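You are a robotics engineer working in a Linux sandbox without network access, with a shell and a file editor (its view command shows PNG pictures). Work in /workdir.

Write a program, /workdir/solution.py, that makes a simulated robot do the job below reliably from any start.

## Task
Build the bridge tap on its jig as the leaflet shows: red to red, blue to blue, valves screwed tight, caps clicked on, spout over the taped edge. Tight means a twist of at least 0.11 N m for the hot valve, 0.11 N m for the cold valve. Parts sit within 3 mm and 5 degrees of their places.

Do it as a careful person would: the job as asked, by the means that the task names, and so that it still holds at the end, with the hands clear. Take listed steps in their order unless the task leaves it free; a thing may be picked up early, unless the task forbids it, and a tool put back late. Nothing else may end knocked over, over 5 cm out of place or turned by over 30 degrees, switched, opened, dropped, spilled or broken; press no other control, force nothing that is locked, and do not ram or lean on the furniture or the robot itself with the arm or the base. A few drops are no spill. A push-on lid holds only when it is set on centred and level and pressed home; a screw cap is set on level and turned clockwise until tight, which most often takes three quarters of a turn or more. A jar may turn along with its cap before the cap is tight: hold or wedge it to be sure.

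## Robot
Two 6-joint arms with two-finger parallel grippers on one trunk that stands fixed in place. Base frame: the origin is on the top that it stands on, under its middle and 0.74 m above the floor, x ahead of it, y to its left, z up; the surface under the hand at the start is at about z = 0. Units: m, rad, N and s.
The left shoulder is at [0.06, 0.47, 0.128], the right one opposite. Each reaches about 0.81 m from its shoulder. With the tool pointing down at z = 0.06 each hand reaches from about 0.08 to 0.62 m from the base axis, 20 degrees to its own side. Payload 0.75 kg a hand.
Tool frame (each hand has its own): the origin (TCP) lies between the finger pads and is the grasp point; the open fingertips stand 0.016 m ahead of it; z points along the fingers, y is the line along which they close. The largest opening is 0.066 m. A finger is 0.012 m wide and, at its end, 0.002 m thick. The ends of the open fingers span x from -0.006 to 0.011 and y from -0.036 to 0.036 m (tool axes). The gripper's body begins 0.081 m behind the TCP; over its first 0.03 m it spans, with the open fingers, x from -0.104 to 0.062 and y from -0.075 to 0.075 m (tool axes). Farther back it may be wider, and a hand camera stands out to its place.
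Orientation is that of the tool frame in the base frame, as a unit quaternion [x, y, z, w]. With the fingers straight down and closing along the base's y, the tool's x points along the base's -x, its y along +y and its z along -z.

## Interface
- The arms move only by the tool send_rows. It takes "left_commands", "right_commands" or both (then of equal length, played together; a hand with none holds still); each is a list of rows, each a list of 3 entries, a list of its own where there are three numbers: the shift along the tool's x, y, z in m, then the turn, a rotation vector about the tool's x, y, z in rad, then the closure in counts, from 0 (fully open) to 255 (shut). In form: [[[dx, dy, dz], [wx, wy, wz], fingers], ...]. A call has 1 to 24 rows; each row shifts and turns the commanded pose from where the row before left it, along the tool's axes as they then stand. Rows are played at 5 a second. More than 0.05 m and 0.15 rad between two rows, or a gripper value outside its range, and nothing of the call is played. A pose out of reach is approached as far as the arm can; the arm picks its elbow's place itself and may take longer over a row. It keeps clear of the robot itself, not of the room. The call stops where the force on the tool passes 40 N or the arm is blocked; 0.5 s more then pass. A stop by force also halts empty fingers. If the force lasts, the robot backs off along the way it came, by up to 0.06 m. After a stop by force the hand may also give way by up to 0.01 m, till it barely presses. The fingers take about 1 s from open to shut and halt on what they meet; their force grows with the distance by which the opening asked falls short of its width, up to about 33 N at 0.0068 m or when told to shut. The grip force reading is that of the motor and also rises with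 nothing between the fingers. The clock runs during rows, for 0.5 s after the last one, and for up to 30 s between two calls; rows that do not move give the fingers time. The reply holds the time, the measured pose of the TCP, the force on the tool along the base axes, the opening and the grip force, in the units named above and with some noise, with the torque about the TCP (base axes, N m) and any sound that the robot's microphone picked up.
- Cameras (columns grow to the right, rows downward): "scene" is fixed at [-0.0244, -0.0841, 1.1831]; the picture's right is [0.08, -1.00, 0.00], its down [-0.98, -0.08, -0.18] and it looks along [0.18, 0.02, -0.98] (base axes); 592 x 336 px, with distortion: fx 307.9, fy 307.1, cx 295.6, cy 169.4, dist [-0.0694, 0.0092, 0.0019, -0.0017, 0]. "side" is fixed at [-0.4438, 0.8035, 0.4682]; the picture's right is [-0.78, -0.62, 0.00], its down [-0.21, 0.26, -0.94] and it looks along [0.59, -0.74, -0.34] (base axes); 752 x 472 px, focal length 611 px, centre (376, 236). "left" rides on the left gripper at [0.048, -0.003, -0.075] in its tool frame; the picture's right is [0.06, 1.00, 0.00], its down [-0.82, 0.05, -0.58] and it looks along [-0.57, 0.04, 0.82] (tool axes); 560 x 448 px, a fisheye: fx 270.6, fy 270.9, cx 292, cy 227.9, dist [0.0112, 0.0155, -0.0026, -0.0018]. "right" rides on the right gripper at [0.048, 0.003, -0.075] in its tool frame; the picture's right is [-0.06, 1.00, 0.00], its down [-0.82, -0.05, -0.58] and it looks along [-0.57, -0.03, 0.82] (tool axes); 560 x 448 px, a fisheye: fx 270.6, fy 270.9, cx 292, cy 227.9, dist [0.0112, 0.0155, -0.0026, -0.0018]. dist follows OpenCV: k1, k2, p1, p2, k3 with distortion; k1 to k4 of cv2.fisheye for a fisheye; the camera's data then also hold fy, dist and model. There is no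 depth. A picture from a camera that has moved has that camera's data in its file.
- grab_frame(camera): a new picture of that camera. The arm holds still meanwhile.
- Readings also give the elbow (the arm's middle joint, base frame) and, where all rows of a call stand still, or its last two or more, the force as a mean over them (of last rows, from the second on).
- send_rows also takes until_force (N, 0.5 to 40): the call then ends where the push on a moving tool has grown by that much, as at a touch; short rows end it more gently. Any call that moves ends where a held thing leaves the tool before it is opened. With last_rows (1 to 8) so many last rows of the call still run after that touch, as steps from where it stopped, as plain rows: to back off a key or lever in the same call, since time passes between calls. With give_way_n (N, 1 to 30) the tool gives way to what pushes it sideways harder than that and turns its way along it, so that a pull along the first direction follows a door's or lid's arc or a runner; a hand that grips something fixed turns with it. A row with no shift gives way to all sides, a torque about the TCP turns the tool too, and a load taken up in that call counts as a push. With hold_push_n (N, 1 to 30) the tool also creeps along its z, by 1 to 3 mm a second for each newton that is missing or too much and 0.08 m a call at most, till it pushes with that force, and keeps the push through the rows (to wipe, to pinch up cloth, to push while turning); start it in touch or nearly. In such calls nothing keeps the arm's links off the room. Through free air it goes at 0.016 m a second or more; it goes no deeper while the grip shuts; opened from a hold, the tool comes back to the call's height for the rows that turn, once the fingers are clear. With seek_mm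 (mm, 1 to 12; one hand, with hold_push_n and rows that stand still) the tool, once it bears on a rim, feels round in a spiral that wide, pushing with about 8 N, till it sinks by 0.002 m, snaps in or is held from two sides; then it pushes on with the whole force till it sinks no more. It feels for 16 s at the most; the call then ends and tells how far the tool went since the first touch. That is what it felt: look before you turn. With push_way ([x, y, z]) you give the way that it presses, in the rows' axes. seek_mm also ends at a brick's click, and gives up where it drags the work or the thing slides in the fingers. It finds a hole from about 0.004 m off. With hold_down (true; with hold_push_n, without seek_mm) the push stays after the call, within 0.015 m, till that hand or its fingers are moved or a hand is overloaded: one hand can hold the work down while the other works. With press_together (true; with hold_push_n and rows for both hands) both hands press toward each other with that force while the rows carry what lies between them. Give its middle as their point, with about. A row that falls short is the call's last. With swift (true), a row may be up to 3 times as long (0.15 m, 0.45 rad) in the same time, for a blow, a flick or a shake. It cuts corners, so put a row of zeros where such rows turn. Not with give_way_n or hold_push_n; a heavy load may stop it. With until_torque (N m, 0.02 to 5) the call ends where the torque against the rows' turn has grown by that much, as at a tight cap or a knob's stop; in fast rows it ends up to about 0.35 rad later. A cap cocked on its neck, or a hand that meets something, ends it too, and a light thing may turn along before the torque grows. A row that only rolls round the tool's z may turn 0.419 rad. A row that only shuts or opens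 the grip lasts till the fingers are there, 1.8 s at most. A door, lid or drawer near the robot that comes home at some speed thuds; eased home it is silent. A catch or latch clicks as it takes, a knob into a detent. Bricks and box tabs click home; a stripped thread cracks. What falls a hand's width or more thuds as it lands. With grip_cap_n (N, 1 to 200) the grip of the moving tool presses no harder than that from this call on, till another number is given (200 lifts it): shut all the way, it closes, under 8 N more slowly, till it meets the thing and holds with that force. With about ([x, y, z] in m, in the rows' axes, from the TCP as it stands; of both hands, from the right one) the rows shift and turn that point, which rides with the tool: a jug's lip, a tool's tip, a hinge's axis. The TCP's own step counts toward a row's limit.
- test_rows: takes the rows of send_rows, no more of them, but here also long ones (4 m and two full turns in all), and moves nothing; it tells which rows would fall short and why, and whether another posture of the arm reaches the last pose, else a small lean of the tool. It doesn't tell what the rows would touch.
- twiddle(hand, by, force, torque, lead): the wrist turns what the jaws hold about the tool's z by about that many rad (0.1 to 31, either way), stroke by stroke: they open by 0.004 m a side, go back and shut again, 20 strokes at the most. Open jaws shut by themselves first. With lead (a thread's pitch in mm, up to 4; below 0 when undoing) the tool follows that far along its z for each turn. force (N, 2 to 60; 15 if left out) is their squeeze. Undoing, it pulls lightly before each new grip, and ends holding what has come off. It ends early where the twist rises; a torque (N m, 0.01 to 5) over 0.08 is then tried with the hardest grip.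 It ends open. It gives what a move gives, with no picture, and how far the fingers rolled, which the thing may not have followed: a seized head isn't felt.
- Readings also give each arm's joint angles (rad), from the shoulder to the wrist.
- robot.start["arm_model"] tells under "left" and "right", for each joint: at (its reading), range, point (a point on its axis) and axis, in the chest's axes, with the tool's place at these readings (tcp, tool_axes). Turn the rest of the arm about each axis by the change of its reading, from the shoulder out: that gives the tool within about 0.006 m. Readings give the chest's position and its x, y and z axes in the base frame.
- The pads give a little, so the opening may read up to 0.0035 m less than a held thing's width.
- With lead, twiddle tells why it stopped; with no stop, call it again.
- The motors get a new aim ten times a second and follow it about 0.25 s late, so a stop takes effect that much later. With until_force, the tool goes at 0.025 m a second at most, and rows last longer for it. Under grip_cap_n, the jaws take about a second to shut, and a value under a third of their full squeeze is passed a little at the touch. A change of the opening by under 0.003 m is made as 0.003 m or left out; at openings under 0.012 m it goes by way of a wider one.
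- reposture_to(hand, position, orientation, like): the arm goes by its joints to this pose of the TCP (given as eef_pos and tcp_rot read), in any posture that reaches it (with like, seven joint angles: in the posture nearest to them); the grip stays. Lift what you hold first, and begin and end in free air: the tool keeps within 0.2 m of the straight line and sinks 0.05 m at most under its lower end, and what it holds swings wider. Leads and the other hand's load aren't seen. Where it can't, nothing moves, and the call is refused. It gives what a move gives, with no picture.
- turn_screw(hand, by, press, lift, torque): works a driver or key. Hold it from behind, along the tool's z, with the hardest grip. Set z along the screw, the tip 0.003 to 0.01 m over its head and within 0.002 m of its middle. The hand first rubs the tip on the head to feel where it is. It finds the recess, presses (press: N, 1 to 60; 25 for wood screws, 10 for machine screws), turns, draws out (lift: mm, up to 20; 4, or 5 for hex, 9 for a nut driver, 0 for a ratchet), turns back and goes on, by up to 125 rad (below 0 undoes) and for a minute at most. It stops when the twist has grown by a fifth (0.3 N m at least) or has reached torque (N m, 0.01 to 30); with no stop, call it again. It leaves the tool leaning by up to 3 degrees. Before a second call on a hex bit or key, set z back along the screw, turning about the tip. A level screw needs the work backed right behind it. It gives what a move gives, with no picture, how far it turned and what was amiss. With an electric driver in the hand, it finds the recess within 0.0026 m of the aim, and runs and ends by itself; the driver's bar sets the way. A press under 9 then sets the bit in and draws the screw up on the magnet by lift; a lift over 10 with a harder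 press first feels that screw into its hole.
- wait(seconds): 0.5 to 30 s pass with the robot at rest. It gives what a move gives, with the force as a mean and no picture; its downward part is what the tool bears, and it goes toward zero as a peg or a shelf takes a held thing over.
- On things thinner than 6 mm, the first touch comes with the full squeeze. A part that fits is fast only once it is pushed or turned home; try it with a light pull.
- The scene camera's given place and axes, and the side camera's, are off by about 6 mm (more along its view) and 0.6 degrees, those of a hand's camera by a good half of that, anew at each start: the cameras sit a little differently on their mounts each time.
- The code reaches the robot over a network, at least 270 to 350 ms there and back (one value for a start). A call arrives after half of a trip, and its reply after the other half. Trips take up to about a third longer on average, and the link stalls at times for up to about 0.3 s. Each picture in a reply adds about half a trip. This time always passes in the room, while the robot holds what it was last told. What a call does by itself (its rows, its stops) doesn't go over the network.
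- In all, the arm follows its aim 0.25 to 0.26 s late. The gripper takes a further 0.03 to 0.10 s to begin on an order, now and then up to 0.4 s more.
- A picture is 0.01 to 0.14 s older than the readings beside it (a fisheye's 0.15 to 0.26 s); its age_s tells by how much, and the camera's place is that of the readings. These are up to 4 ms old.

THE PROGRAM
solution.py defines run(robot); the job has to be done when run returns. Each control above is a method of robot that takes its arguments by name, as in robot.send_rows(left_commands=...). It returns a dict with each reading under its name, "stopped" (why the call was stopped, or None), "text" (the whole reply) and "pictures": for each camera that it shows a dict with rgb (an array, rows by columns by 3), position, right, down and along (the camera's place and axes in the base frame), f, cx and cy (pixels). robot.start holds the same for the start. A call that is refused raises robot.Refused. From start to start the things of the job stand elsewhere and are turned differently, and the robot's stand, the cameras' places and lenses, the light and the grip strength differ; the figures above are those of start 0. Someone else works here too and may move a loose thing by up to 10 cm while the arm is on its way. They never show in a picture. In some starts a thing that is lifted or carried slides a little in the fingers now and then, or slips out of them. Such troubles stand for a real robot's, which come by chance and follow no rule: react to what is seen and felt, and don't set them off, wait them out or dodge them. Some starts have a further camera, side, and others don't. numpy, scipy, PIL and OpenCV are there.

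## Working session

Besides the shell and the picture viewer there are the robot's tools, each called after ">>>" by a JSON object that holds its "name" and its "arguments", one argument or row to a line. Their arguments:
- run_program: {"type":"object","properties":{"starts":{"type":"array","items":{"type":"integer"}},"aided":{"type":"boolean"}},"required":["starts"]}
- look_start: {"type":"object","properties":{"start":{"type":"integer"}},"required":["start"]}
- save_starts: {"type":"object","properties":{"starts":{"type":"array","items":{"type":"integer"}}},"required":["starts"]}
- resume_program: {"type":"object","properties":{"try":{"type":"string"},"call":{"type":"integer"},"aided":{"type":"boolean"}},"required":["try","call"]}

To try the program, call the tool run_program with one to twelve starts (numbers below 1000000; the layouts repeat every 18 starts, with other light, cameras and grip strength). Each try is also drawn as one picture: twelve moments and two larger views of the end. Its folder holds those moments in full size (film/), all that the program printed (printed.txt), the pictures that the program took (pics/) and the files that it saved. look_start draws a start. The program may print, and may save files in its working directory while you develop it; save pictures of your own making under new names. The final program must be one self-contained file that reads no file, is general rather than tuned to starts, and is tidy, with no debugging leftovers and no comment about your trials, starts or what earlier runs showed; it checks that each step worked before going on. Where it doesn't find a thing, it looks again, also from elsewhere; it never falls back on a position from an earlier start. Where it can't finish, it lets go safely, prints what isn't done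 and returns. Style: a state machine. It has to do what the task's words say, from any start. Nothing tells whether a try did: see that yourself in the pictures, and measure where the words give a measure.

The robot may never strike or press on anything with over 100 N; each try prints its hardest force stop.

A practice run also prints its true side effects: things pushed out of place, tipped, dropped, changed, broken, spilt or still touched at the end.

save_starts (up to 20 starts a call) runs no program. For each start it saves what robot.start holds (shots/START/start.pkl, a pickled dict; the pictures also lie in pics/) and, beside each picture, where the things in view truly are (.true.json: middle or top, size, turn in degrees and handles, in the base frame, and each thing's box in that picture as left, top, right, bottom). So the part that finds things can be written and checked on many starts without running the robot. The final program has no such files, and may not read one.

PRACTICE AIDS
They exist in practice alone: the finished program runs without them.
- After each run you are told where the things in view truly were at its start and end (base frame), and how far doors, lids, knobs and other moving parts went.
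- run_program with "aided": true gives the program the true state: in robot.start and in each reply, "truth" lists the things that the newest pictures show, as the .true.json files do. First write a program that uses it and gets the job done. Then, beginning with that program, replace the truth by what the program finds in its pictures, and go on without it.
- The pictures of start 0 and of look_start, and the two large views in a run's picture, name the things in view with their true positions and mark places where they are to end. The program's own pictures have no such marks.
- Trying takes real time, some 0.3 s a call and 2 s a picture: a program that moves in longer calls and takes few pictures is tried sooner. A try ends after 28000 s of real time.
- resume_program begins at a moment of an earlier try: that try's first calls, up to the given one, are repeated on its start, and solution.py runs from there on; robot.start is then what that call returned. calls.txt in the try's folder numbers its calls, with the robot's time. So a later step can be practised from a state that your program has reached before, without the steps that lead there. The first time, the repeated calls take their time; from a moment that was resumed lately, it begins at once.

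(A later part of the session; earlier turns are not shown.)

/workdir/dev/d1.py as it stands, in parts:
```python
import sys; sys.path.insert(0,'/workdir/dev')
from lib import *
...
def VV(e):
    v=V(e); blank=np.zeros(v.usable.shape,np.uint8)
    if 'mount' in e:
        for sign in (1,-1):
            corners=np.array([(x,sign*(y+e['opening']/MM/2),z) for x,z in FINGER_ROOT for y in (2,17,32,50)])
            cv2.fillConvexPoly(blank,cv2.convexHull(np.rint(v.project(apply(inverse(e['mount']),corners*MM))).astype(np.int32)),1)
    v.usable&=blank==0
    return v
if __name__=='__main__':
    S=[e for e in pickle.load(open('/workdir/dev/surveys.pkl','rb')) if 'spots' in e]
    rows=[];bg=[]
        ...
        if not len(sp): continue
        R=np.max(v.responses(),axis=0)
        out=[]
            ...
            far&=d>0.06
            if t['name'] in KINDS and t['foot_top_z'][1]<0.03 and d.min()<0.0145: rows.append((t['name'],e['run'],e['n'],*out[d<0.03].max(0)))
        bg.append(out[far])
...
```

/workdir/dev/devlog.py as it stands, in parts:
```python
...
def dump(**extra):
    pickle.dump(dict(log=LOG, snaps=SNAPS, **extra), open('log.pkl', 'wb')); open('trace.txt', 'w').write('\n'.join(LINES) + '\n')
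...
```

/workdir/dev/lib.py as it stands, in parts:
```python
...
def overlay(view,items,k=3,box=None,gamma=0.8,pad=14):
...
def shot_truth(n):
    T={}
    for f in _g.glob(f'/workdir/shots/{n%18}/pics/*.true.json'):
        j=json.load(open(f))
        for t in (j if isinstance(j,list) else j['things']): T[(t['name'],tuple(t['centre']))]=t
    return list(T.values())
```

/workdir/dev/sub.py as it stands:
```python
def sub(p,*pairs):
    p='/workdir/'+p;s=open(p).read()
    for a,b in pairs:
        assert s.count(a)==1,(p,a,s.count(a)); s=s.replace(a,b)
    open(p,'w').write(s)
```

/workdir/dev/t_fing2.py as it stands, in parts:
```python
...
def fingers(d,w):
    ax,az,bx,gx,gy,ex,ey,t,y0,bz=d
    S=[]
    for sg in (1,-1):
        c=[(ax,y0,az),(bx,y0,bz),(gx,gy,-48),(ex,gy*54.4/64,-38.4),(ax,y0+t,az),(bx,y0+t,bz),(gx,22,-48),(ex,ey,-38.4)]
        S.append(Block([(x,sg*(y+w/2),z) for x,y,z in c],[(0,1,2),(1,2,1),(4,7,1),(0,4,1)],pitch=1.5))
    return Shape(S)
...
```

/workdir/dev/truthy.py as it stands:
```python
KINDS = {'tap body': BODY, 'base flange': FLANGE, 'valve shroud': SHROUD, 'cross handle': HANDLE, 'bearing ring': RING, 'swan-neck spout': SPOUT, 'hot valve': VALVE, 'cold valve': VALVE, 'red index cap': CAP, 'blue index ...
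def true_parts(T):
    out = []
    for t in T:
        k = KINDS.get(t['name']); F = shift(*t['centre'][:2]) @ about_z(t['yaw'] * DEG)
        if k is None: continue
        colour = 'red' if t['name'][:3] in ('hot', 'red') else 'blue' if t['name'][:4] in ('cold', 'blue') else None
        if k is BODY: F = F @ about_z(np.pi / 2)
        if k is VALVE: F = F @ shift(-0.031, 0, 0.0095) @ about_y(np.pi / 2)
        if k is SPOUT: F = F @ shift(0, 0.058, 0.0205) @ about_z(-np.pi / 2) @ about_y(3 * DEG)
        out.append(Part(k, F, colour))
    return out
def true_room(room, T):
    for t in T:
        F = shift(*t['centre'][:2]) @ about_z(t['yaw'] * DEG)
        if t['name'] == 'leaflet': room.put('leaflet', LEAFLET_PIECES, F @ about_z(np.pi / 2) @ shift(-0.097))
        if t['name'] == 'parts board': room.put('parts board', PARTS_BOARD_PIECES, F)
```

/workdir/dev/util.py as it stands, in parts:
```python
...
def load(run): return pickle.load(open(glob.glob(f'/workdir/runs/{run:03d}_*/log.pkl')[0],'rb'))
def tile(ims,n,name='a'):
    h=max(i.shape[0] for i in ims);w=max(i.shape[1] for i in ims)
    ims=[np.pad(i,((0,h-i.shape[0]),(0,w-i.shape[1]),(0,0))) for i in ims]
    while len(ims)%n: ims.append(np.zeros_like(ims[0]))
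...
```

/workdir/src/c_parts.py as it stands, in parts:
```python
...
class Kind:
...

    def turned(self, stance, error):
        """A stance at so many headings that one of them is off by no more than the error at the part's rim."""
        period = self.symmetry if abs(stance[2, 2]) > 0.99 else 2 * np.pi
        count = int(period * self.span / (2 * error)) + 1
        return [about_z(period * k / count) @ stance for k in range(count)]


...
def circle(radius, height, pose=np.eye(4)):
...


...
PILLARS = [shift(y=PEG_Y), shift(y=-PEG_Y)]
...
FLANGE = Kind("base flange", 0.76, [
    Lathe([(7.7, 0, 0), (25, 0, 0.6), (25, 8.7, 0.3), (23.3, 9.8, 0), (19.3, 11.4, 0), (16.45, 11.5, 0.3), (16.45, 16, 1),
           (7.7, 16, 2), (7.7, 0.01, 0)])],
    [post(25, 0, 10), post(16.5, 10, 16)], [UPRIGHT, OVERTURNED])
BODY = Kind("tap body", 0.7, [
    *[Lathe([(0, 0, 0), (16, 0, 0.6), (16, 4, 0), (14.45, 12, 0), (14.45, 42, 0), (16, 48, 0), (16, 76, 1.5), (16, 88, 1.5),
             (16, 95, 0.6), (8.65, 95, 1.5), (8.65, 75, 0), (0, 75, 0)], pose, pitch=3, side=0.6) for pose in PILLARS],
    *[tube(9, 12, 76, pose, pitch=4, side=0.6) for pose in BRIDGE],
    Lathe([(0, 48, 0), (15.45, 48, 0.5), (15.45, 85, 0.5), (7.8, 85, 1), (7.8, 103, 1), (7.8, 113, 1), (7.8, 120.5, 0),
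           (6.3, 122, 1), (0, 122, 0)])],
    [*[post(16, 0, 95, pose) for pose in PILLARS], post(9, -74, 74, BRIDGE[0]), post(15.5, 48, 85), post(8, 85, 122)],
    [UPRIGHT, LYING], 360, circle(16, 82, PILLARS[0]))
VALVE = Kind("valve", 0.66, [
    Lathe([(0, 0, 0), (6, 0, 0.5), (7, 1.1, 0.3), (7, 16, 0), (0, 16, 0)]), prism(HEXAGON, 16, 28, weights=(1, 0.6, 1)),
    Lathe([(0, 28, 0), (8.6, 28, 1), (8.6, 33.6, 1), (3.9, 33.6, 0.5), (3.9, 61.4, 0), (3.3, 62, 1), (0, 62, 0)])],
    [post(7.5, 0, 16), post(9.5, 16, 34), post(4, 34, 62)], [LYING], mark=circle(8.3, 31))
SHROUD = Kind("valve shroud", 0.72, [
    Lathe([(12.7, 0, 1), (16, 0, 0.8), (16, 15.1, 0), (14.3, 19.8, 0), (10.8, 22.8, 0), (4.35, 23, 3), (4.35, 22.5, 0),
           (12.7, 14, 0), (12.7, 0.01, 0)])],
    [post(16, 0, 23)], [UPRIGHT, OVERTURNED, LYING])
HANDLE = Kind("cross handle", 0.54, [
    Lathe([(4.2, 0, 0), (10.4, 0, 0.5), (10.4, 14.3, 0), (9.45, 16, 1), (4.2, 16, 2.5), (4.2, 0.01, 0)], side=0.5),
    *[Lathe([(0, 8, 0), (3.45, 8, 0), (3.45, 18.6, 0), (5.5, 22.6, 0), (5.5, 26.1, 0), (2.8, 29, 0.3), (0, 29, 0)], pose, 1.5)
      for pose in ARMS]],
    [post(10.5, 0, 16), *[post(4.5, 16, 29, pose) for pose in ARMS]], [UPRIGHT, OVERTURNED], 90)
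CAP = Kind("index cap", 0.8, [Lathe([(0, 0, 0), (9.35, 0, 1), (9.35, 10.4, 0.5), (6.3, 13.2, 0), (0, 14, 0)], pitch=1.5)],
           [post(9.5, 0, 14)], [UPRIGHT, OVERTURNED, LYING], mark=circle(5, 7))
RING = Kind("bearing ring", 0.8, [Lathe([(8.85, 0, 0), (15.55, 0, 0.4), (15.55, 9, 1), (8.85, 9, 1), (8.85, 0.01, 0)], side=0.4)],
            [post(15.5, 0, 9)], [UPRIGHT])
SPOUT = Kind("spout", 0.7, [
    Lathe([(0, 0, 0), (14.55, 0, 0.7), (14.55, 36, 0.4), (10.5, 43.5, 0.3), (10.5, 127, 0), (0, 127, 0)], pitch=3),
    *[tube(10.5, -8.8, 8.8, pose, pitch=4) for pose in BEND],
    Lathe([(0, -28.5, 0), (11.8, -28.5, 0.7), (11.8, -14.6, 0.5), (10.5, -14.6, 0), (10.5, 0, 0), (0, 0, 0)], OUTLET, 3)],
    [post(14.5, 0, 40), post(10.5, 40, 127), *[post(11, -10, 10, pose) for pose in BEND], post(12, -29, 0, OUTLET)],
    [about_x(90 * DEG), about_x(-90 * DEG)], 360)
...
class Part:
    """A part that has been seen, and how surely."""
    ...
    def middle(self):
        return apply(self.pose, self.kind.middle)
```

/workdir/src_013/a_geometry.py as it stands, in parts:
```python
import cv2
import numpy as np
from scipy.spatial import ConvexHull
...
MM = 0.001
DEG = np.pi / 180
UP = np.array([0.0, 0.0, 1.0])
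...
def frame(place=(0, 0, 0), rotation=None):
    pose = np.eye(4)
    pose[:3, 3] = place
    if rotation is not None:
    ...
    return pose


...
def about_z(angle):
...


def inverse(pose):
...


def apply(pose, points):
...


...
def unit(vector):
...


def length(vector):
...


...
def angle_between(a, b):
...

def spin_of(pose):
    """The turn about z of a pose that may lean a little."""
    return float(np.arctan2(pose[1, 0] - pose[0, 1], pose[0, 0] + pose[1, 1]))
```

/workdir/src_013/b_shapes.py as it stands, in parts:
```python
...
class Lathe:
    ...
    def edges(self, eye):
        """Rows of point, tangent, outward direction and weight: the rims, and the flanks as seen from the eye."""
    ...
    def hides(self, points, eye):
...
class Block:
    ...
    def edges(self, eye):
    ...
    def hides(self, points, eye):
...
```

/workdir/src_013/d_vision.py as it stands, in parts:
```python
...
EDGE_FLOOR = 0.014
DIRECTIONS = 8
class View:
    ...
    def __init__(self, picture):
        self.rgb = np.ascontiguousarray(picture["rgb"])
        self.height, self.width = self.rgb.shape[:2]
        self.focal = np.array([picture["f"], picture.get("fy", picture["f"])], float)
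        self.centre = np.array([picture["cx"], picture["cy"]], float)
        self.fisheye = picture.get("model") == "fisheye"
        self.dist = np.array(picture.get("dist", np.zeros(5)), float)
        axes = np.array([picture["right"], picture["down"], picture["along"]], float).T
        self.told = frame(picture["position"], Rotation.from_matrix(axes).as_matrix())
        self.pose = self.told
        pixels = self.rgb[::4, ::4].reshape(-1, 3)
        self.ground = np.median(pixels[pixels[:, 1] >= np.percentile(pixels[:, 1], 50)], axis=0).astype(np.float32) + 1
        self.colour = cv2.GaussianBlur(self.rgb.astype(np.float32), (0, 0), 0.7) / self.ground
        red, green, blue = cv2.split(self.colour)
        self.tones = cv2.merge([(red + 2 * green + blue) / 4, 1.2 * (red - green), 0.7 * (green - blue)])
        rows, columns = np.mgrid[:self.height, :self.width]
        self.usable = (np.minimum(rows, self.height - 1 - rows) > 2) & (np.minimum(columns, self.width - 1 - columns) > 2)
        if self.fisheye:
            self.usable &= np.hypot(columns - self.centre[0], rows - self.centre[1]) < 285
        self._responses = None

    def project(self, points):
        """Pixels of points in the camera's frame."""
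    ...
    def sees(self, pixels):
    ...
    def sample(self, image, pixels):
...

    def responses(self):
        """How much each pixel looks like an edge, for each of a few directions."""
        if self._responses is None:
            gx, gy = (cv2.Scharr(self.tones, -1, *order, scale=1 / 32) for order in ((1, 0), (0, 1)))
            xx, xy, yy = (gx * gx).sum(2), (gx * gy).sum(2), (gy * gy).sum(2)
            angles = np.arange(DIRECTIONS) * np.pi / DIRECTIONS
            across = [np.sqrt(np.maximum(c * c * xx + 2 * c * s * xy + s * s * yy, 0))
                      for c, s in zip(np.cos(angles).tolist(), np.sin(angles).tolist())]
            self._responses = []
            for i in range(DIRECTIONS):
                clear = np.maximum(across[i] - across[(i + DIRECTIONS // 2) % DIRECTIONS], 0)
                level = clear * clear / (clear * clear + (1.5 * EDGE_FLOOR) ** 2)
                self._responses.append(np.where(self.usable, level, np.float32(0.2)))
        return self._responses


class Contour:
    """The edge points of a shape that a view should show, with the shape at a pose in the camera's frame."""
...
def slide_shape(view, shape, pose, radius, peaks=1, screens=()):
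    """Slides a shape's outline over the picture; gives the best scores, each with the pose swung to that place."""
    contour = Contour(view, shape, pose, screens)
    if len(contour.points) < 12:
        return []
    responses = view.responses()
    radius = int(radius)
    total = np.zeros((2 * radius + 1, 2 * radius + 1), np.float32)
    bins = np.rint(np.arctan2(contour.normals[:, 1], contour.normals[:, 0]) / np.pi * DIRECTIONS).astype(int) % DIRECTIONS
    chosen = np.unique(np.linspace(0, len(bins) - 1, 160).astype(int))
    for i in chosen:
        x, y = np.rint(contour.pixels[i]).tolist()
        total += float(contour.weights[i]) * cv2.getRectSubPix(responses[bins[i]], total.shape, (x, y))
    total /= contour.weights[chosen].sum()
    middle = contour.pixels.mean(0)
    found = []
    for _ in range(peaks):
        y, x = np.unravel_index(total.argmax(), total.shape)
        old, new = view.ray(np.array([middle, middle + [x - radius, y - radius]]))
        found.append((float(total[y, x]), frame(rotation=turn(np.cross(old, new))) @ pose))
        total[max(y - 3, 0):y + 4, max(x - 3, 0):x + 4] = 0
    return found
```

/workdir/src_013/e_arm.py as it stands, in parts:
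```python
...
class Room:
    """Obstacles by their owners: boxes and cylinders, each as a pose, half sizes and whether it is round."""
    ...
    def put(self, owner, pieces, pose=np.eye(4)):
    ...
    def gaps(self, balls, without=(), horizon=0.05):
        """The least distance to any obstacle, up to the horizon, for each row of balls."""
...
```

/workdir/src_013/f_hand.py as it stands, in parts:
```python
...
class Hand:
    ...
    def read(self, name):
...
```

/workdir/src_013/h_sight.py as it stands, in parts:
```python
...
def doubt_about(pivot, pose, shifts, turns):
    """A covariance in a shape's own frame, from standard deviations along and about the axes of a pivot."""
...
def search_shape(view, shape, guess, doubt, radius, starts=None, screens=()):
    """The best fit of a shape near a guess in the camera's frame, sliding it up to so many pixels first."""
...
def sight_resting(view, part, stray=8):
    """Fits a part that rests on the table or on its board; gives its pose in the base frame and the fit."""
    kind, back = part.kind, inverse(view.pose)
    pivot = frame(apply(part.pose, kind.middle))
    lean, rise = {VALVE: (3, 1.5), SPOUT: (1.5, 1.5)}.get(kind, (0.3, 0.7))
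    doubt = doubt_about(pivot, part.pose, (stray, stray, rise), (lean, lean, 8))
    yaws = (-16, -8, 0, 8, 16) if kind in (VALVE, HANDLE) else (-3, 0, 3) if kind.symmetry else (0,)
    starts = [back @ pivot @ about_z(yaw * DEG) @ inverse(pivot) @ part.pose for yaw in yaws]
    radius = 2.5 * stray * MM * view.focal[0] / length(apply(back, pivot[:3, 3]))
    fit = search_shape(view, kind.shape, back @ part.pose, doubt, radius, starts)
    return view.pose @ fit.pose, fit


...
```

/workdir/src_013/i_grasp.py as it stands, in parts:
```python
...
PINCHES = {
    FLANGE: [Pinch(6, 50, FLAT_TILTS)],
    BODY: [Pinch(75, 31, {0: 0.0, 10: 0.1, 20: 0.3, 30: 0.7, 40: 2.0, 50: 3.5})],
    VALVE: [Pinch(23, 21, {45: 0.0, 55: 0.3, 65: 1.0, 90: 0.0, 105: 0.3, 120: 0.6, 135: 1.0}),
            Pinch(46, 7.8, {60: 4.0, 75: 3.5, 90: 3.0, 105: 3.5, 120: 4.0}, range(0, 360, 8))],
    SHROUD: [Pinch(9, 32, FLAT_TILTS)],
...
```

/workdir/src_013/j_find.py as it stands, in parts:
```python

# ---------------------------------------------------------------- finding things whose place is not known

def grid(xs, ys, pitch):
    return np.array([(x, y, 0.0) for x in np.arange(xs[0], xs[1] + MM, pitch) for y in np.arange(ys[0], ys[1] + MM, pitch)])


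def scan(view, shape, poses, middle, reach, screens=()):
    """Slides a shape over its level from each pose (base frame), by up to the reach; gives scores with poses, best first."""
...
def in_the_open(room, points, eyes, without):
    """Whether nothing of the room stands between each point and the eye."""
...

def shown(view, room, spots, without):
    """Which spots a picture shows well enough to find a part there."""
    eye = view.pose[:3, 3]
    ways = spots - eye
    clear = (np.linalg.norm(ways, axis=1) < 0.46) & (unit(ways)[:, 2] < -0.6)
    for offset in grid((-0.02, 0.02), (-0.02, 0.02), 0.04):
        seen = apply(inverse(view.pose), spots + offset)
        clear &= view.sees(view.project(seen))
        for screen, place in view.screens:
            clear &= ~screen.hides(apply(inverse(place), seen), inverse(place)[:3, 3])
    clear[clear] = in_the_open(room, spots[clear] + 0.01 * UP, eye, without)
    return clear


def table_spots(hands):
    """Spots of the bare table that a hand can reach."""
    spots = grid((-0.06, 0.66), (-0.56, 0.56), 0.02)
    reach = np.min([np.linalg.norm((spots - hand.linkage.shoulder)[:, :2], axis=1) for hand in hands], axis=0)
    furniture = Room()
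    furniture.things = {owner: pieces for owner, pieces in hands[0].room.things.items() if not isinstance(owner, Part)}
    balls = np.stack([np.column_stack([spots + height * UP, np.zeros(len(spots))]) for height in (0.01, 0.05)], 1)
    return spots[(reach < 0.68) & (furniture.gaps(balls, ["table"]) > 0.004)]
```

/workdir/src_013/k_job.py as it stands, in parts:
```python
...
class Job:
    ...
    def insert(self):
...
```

View /workdir/my/a.png

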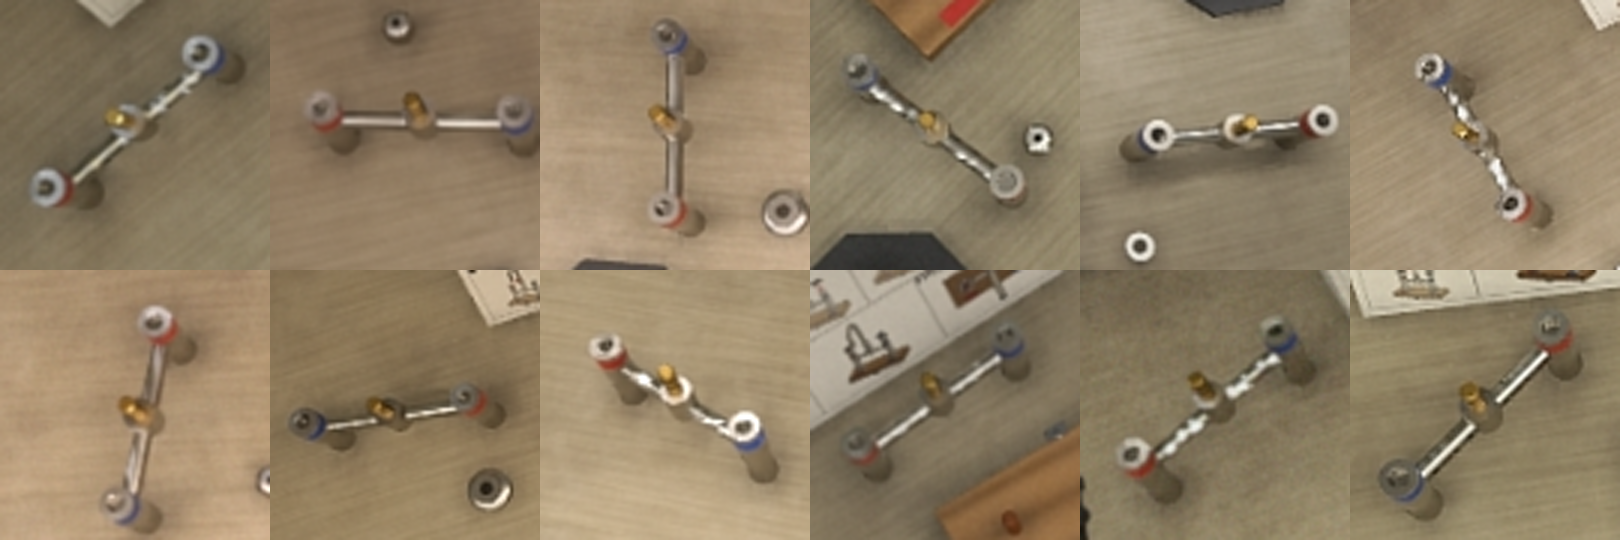

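```bash
cd /workdir && python3 - <<'E'
import sys; sys.path.insert(0,'dev')
from sub import sub
sub('src/d_vision.py',
('''        self._responses = None

    def project''','''        self.screens = []

    def project'''),
('''    def responses(self):
        """How much each pixel looks like an edge, for each of a few directions."""
        if self._responses is None:
            gx, gy = (cv2.Scharr(self.tones, -1, *order, scale=1 / 32) for order in ((1, 0), (0, 1)))
            xx, xy, yy = (gx * gx).sum(2), (gx * gy).sum(2), (gy * gy).sum(2)
            angles = np.arange(DIRECTIONS) * np.pi / DIRECTIONS
            across = [np.sqrt(np.maximum(c * c * xx + 2 * c * s * xy + s * s * yy, 0))
                      for c, s in zip(np.cos(angles).tolist(), np.sin(angles).tolist())]
            self._responses = []
            for i in range(DIRECTIONS):
                clear = np.maximum(across[i] - across[(i + DIRECTIONS // 2) % DIRECTIONS], 0)
                level = clear * clear / (clear * clear + (1.5 * EDGE_FLOOR) ** 2)
                self._responses.append(np.where(self.usable, level, np.float32(0.2)))
        return self._responses
''','''    def pixels_of(self, points):
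        """Pixels of points in the base frame."""
        return self.project(apply(inverse(self.pose), points))

    def shows(self, points):
        """Which points in the base frame are in the picture and not behind the fingers."""
        shown = self.sees(self.pixels_of(points))
        for screen, place in self.screens:
            back = inverse(self.pose @ place)
            shown &= ~screen.hides(apply(back, points), apply(back, self.pose[:3, 3]))
        return shown

    def pixel_size(self, point):
        return length(point - self.pose[:3, 3]) / self.focal[0]

    @cached_property
    def responses(self):
        """How much each pixel looks like an edge, for each of a few directions."""
        gx, gy = (cv2.Scharr(self.tones, -1, *order, scale=1 / 32) for order in ((1, 0), (0, 1)))
        xx, xy, yy = (gx * gx).sum(2), (gx * gy).sum(2), (gy * gy).sum(2)
        angles = np.arange(DIRECTIONS) * np.pi / DIRECTIONS
        across = [np.sqrt(np.maximum(c * c * xx + 2 * c * s * xy + s * s * yy, 0))
                  for c, s in zip(np.cos(angles).tolist(), np.sin(angles).tolist())]
        clear = [np.maximum(across[i] - across[(i + DIRECTIONS // 2) % DIRECTIONS], 0) ** 2 for i in range(DIRECTIONS)]
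        return [np.where(self.usable, level / (level + (1.5 * EDGE_FLOOR) ** 2), np.float32(0.2)) for level in clear]

    @cached_property
    def sharp(self):
        """The pixels that lie on clear edges."""
        return (np.max(self.responses, axis=0) > 0.7).astype(np.float32)

    def tint(self, points):
        """How red (above 0) or blue (below 0) the most coloured of some points in the base frame are."""
        red, green, blue = self.sample(self.colour, self.pixels_of(points)[None])[0].T
        weight = self.shows(points) / (red + green + blue + 1e-3)
        return float(np.sort((red - green) * weight)[-3].clip(0) - np.sort((blue - green) * weight)[-3].clip(0))
'''),
('''    responses = view.responses()
''',''),
('responses[bins[i]]','view.responses[bins[i]]'))
sub('src/a_geometry.py',('import cv2\n','from functools import cached_property\n\nimport cv2\n'),
('''def spin_of(''','''def lean_of(pose):
    return angle_between(pose[:3, 2], UP)


def spin_of('''))
sub('src/c_parts.py',('circle(16, 82, PILLARS[0])','circle(15, 82, PILLARS[0])'),
('''    def turned(self, stance, error):
        """A stance at so many headings that one of them is off by no more than the error at the part's rim."""
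        period = self.symmetry if abs(stance[2, 2]) > 0.99 else 2 * np.pi
        count = int(period * self.span / (2 * error)) + 1
        return [about_z(period * k / count) @ stance for k in range(count)]
''','''    def headings(self, stance, error):
        """So many turns of a stance about the vertical that one of them is off by no more than the error at the rim."""
        period = min(self.symmetry, np.pi) if abs(stance[2, 2]) > 0.9 else 2 * np.pi
        return np.arange(0, period + 1e-9, 2 * error / self.span)

    def toppled(self, pose):
        return self is SPOUT and lean_of(pose) > 45 * DEG or self is not VALVE and lean_of(pose) > 45 * DEG
'''))
sub('src/c_parts.py',('''        return self is SPOUT and lean_of(pose) > 45 * DEG or self is not VALVE and lean_of(pose) > 45 * DEG''','''        return self is not VALVE and lean_of(pose) > 45 * DEG'''))
sub('src/h_sight.py',('''    lean, rise = {VALVE: (3, 1.5), SPOUT: (1.5, 1.5)}.get(kind, (0.3, 0.7))
    doubt = doubt_about(pivot, part.pose, (stray, stray, rise), (lean, lean, 8))
    yaws = (-16, -8, 0, 8, 16) if kind in (VALVE, HANDLE) else (-3, 0, 3) if kind.symmetry else (0,)
    starts = [back @ pivot @ about_z(yaw * DEG) @ inverse(pivot) @ part.pose for yaw in yaws]
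    radius = 2.5 * stray * MM * view.focal[0] / length(apply(back, pivot[:3, 3]))
    fit = search_shape(view, kind.shape, back @ part.pose, doubt, radius, starts)
    return view.pose @ fit.pose, fit
''','''    lean, rise = (4, 2) if kind.toppled(part.pose) or kind in (VALVE, SPOUT) else (0.3, 0.7)
    doubt = doubt_about(pivot, part.pose, (stray, stray, rise), (lean, lean, 8))
    yaws = np.array([-2, -1, 0, 1, 2] if kind.symmetry or lean > 1 else [0]) * 0.004 / kind.span
    starts = [back @ pivot @ about_z(yaw) @ inverse(pivot) @ part.pose for yaw in yaws]
    fit = search_shape(view, kind.shape, back @ part.pose, doubt, 2.5 * stray * MM / view.pixel_size(part.middle), starts)
    return view.pose @ fit.pose, fit
'''))
s=open('src/j_find.py').read()
a=s.index('def shown(');b=s.index('def table_spots')
s=s[:a]+'''def shown(view, room, spots, without):
    """Which spots a picture shows well enough to find a part there."""
    eye = view.pose[:3, 3]
    ways = spots - eye
    clear = (np.linalg.norm(ways, axis=1) < 0.46) & (unit(ways)[:, 2] < -0.6)
    for offset in grid((-0.02, 0.02), (-0.02, 0.02), 0.04):
        clear &= view.shows(spots + offset)
    clear[clear] = in_the_open(room, spots[clear] + 0.01 * UP, eye, without)
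    return clear


def busy_spots(view, spots, height):
    """Those spots over which the picture has the most edges at that height, no two of them close together."""
    pixels = view.pixels_of(spots + height * UP)
    levels = view.sample(cv2.blur(view.sharp, (21, 21)), pixels[None])[0] * view.sees(pixels)
    chosen = []
    for i in np.argsort(-levels)[:np.count_nonzero(levels > 0.15)]:
        if all(length(pixels[i] - pixels[k]) > 26 for k in chosen):
            chosen.append(i)
    return spots[chosen]


def clutter_round(view, shape, pose):
    """The share of sharp pixels in a band round a shape's outline: a part that was taken for a smaller one has many."""
    outside = np.ones(view.sharp.shape, np.uint8)
    cv2.fillConvexPoly(outside, cv2.convexHull(np.rint(Contour(view, shape, pose).pixels).astype(np.int32)), 0)
    distance = cv2.distanceTransform(outside, cv2.DIST_L2, 3)
    return float(view.sharp[(distance > 3) & (distance < 8)].mean())


def red_end_first(view, pose):
    """The body's pose, turned round if the picture has its blue end where the red one should be."""
    turned = pose @ about_z(np.pi)
    return turned if view.tint(apply(turned, BODY.mark)) > view.tint(apply(pose, BODY.mark)) + 0.04 else pose


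def appraise(view, part, stray):
    """A part fitted anew, with its colour, and with a merit of about 1 where it is plain to see."""
    kind = part.kind
    pose, fit = sight_resting(view, part, stray)
    if fit.count < 20:
        return Part(kind, pose, None, 0.0)
    merit, colour = fit.score / kind.clarity - 0.7 * clutter_round(view, kind.shape, fit.pose) - 0.1 * kind.toppled(pose), None
    if kind is BODY:
        pose = red_end_first(view, pose)
    elif kind.mark is not None:
        tint = view.tint(apply(pose, kind.mark))
        merit, colour = merit * min(abs(tint) / 0.12, 1), "red" if tint > 0 else "blue"
    return Part(kind, pose, colour, merit)


def find_parts(view, spots, kinds, toppled):
    """The parts that a picture seems to show on these spots, the surest first; toppled ones too, if asked for."""
    found = []
    for kind, stance in ((kind, stance) for kind in kinds for stance in kind.stances if toppled or not kind.toppled(stance)):
        hits = []
        for spot in busy_spots(view, spots, apply(stance, kind.middle)[2]) if len(spots) else ():
            size = view.pixel_size(spot)
            poses = [frame(spot) @ about_z(yaw) @ stance for yaw in kind.headings(stance, max(3 * size, 0.003))]
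            hits += scan(view, kind.shape, poses, kind.middle, 24 * size, view.screens)[:2]
        for score, pose in sorted(hits, key=lambda hit: -hit[0])[:10]:
            part = Part(kind, pose)
            if score > 0.6 * kind.clarity and np.linalg.norm((spots - part.middle)[:, :2], axis=1).min() < 0.02:
                found.append(appraise(view, part, 2 * view.pixel_size(part.middle) / MM))
    best = []
    for part in sorted(found, key=lambda part: -part.merit):
        if part.merit > DOUBTFUL and not any(map(part.clashes, best)):
            best.append(part)
    return best


'''+s[b:]
s=s.replace('''def grid(xs''','''DOUBTFUL, SURE = 0.5, 0.75


def grid(xs''',1).replace("# ---------------------------------------------------------------- finding things whose place is not known\n\nDOUBTFUL","# ---------------------------------------------------------------- finding things whose place is not known\n\nDOUBTFUL")
open('src/j_find.py','w').write(s)
sub('src/c_parts.py',('''        return apply(self.pose, self.kind.middle)''','''        return apply(self.pose, self.kind.middle)

    def clashes(self, other):
        """Whether two sightings cannot both be true."""
        small, large = sorted((self, other), key=lambda part: part.kind.span)
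        room = Room()
        room.put(large, large.kind.pieces, large.pose)
        return room.gaps(np.append(small.middle, 0)[None, None])[0] < 0.002 or length(self.middle - other.middle) < 0.02'''))
E
sed -i 's/v.responses()/v.responses/' dev/d1.py
cat > dev/d7.py <<'E'
import sys; sys.path.insert(0,'/workdir/dev')
from d1 import *
SMALL=[FLANGE,VALVE,SHROUD,HANDLE,CAP,RING]
def judge(p,T):
    for t in T:
        if KINDS.get(t['name']) is p.kind and length(p.middle[:2]-t['centre'][:2])<0.02:
            q=true_parts([t])[0]
            if q.colour==p.colour and (p.kind is VALVE or abs(lean_of(p.pose)/DEG-t['tilt'])<30): return t
if __name__=='__main__':
    S=[e for e in pickle.load(open('/workdir/dev/surveys.pkl','rb')) if 'spots' in e][int(sys.argv[1])::2]
    out=[];t0=time.time()
    for e in S:
        v=VV(e);sp=e['spots']
        if not len(sp): continue
        body=[true_parts([t])[0] for t in shot_truth(int(e['run'].split('start')[1])) if t['name']=='tap body'][0]
        room=Room();room.put('b',BODY.pieces,body.pose)
        if e['n']<100: sp=sp[in_the_open(room,sp+0.01*UP,v.pose[:3,3],())]
        ps=find_parts(v,sp,SMALL,'top' in sys.argv);got=[]
        for p in ps:
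            t=judge(p,e['truth']);got.append(t);out.append((e['run'],e['n'],p.kind.name,round(lean_of(p.pose)/DEG),p.colour,round(p.merit,2),'ok' if t else 'FALSE',p.pose))
        for t in e['truth']:
            if t['name'] in KINDS and t['foot_top_z'][1]<0.03 and len(sp) and np.linalg.norm(sp[:,:2]-t['centre'][:2],axis=1).min()<0.0145 and not any(t is g for g in got): out.append((e['run'],e['n'],t['name'],0,None,0,'MISS',None))
    print((time.time()-t0)/len(S));pickle.dump(out,open(f'/tmp/d7_{sys.argv[1]}.pkl','wb'))
E
cat > dev/d8.py <<'E'
import pickle,numpy as np
R=sum((pickle.load(open(f'/tmp/d7_{i}.pkl','rb')) for i in (0,1)),[])
for k in sorted({r[2] for r in R if r[6]=='ok'}): print(k,sorted(r[5] for r in R if r[6]=='ok' and r[2]==k)[:6],np.median([r[5] for r in R if r[6]=='ok' and r[2]==k]))
B=[r for r in sorted(R,key=lambda r:-r[5]) if r[6]!='ok'];print(len(B))
for r in B[:25]+[r for r in B[25:] if r[6]=='MISS']: print(r[:7])
E
export OMP_NUM_THREADS=1 OPENBLAS_NUM_THREADS=1; python3 dev/d7.py 0 & python3 dev/d7.py 1; wait; python3 dev/d8.py
```

```text
1.035059665811473
1.2914968153526043
base flange [0.72, 0.77, 0.78, 0.8, 0.8, 0.81] 0.915
bearing ring [0.81, 0.88, 0.88, 0.91, 0.93, 0.93] 1.0
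cross handle [0.81, 0.83, 0.86, 0.88, 0.9, 0.9] 0.945
index cap [1.03, 1.03, 1.04, 1.06, 1.07, 1.08] 1.13
valve [0.59, 0.61, 0.62, 0.66, 0.66, 0.67] 0.9
valve shroud [0.66, 0.78, 0.79, 0.8, 0.81, 0.81] 0.94
11
('013_start47', 57, 'valve shroud', 0, None, 0.76, 'FALSE')
('013_start36', 296, 'base flange', 0, None, 0.71, 'FALSE')
('013_start48', 53, 'valve shroud', 0, None, 0.67, 'FALSE')
('013_start36', 57, 'valve shroud', 0, None, 0.64, 'FALSE')
('013_start37', 52, 'valve shroud', 0, None, 0.58, 'FALSE')
('013_start39', 48, 'base flange', 0, None, 0.54, 'FALSE')
('013_start51', 57, 'valve shroud', 0, None, 0.53, 'FALSE')
('013_start38', 54, 'cold valve', 0, None, 0, 'MISS')
('013_start39', 48, 'valve shroud', 0, None, 0, 'MISS')
('013_start36', 296, 'valve shroud', 0, None, 0, 'MISS')
('013_start38', 51, 'valve shroud', 0, None, 0, 'MISS')
```

```bash
cd /workdir && cat > dev/d9.py <<'E'
import sys; sys.path.insert(0,'/workdir/dev')
from d1 import *
KN={k.name:k for k in PINCHES}
S={(e['run'],e['n']):e for e in pickle.load(open('/workdir/dev/surveys.pkl','rb')) if 'spots' in e}
R=sum((pickle.load(open(f'/tmp/d7_{i}.pkl','rb')) for i in (0,1)),[])
ims=[]
for r in [r for r in sorted(R,key=lambda r:-r[5]) if r[6]!='ok' or r[5]<0.7][:32]:
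    e=S[r[:2]];v=VV(e)
    if r[6]=='MISS':
        t=min([t for t in e['truth'] if t['name']==r[2]],key=lambda t:np.linalg.norm(e['spots'][:,:2]-t['centre'][:2],axis=1).min());p=v.pixels_of(np.array(t['centre'])).astype(int);it=[]
    else: g=inverse(v.pose)@r[7];k=KN[r[2]];p=v.project(apply(g,k.middle)).astype(int);it=[(k.shape,g)]
    im=overlay(v,it,3,[max(p[0]-36,0),max(p[1]-36,0),p[0]+36,p[1]+36]);cv2.putText(im,f"{r[6]} {r[2][-6:]} {r[3]} {r[5]}",(3,14),0,0.5,(255,255,0),1);ims.append(im)
tile(ims,8)
E
python3 dev/d9.py
```

```text
(no output)
```

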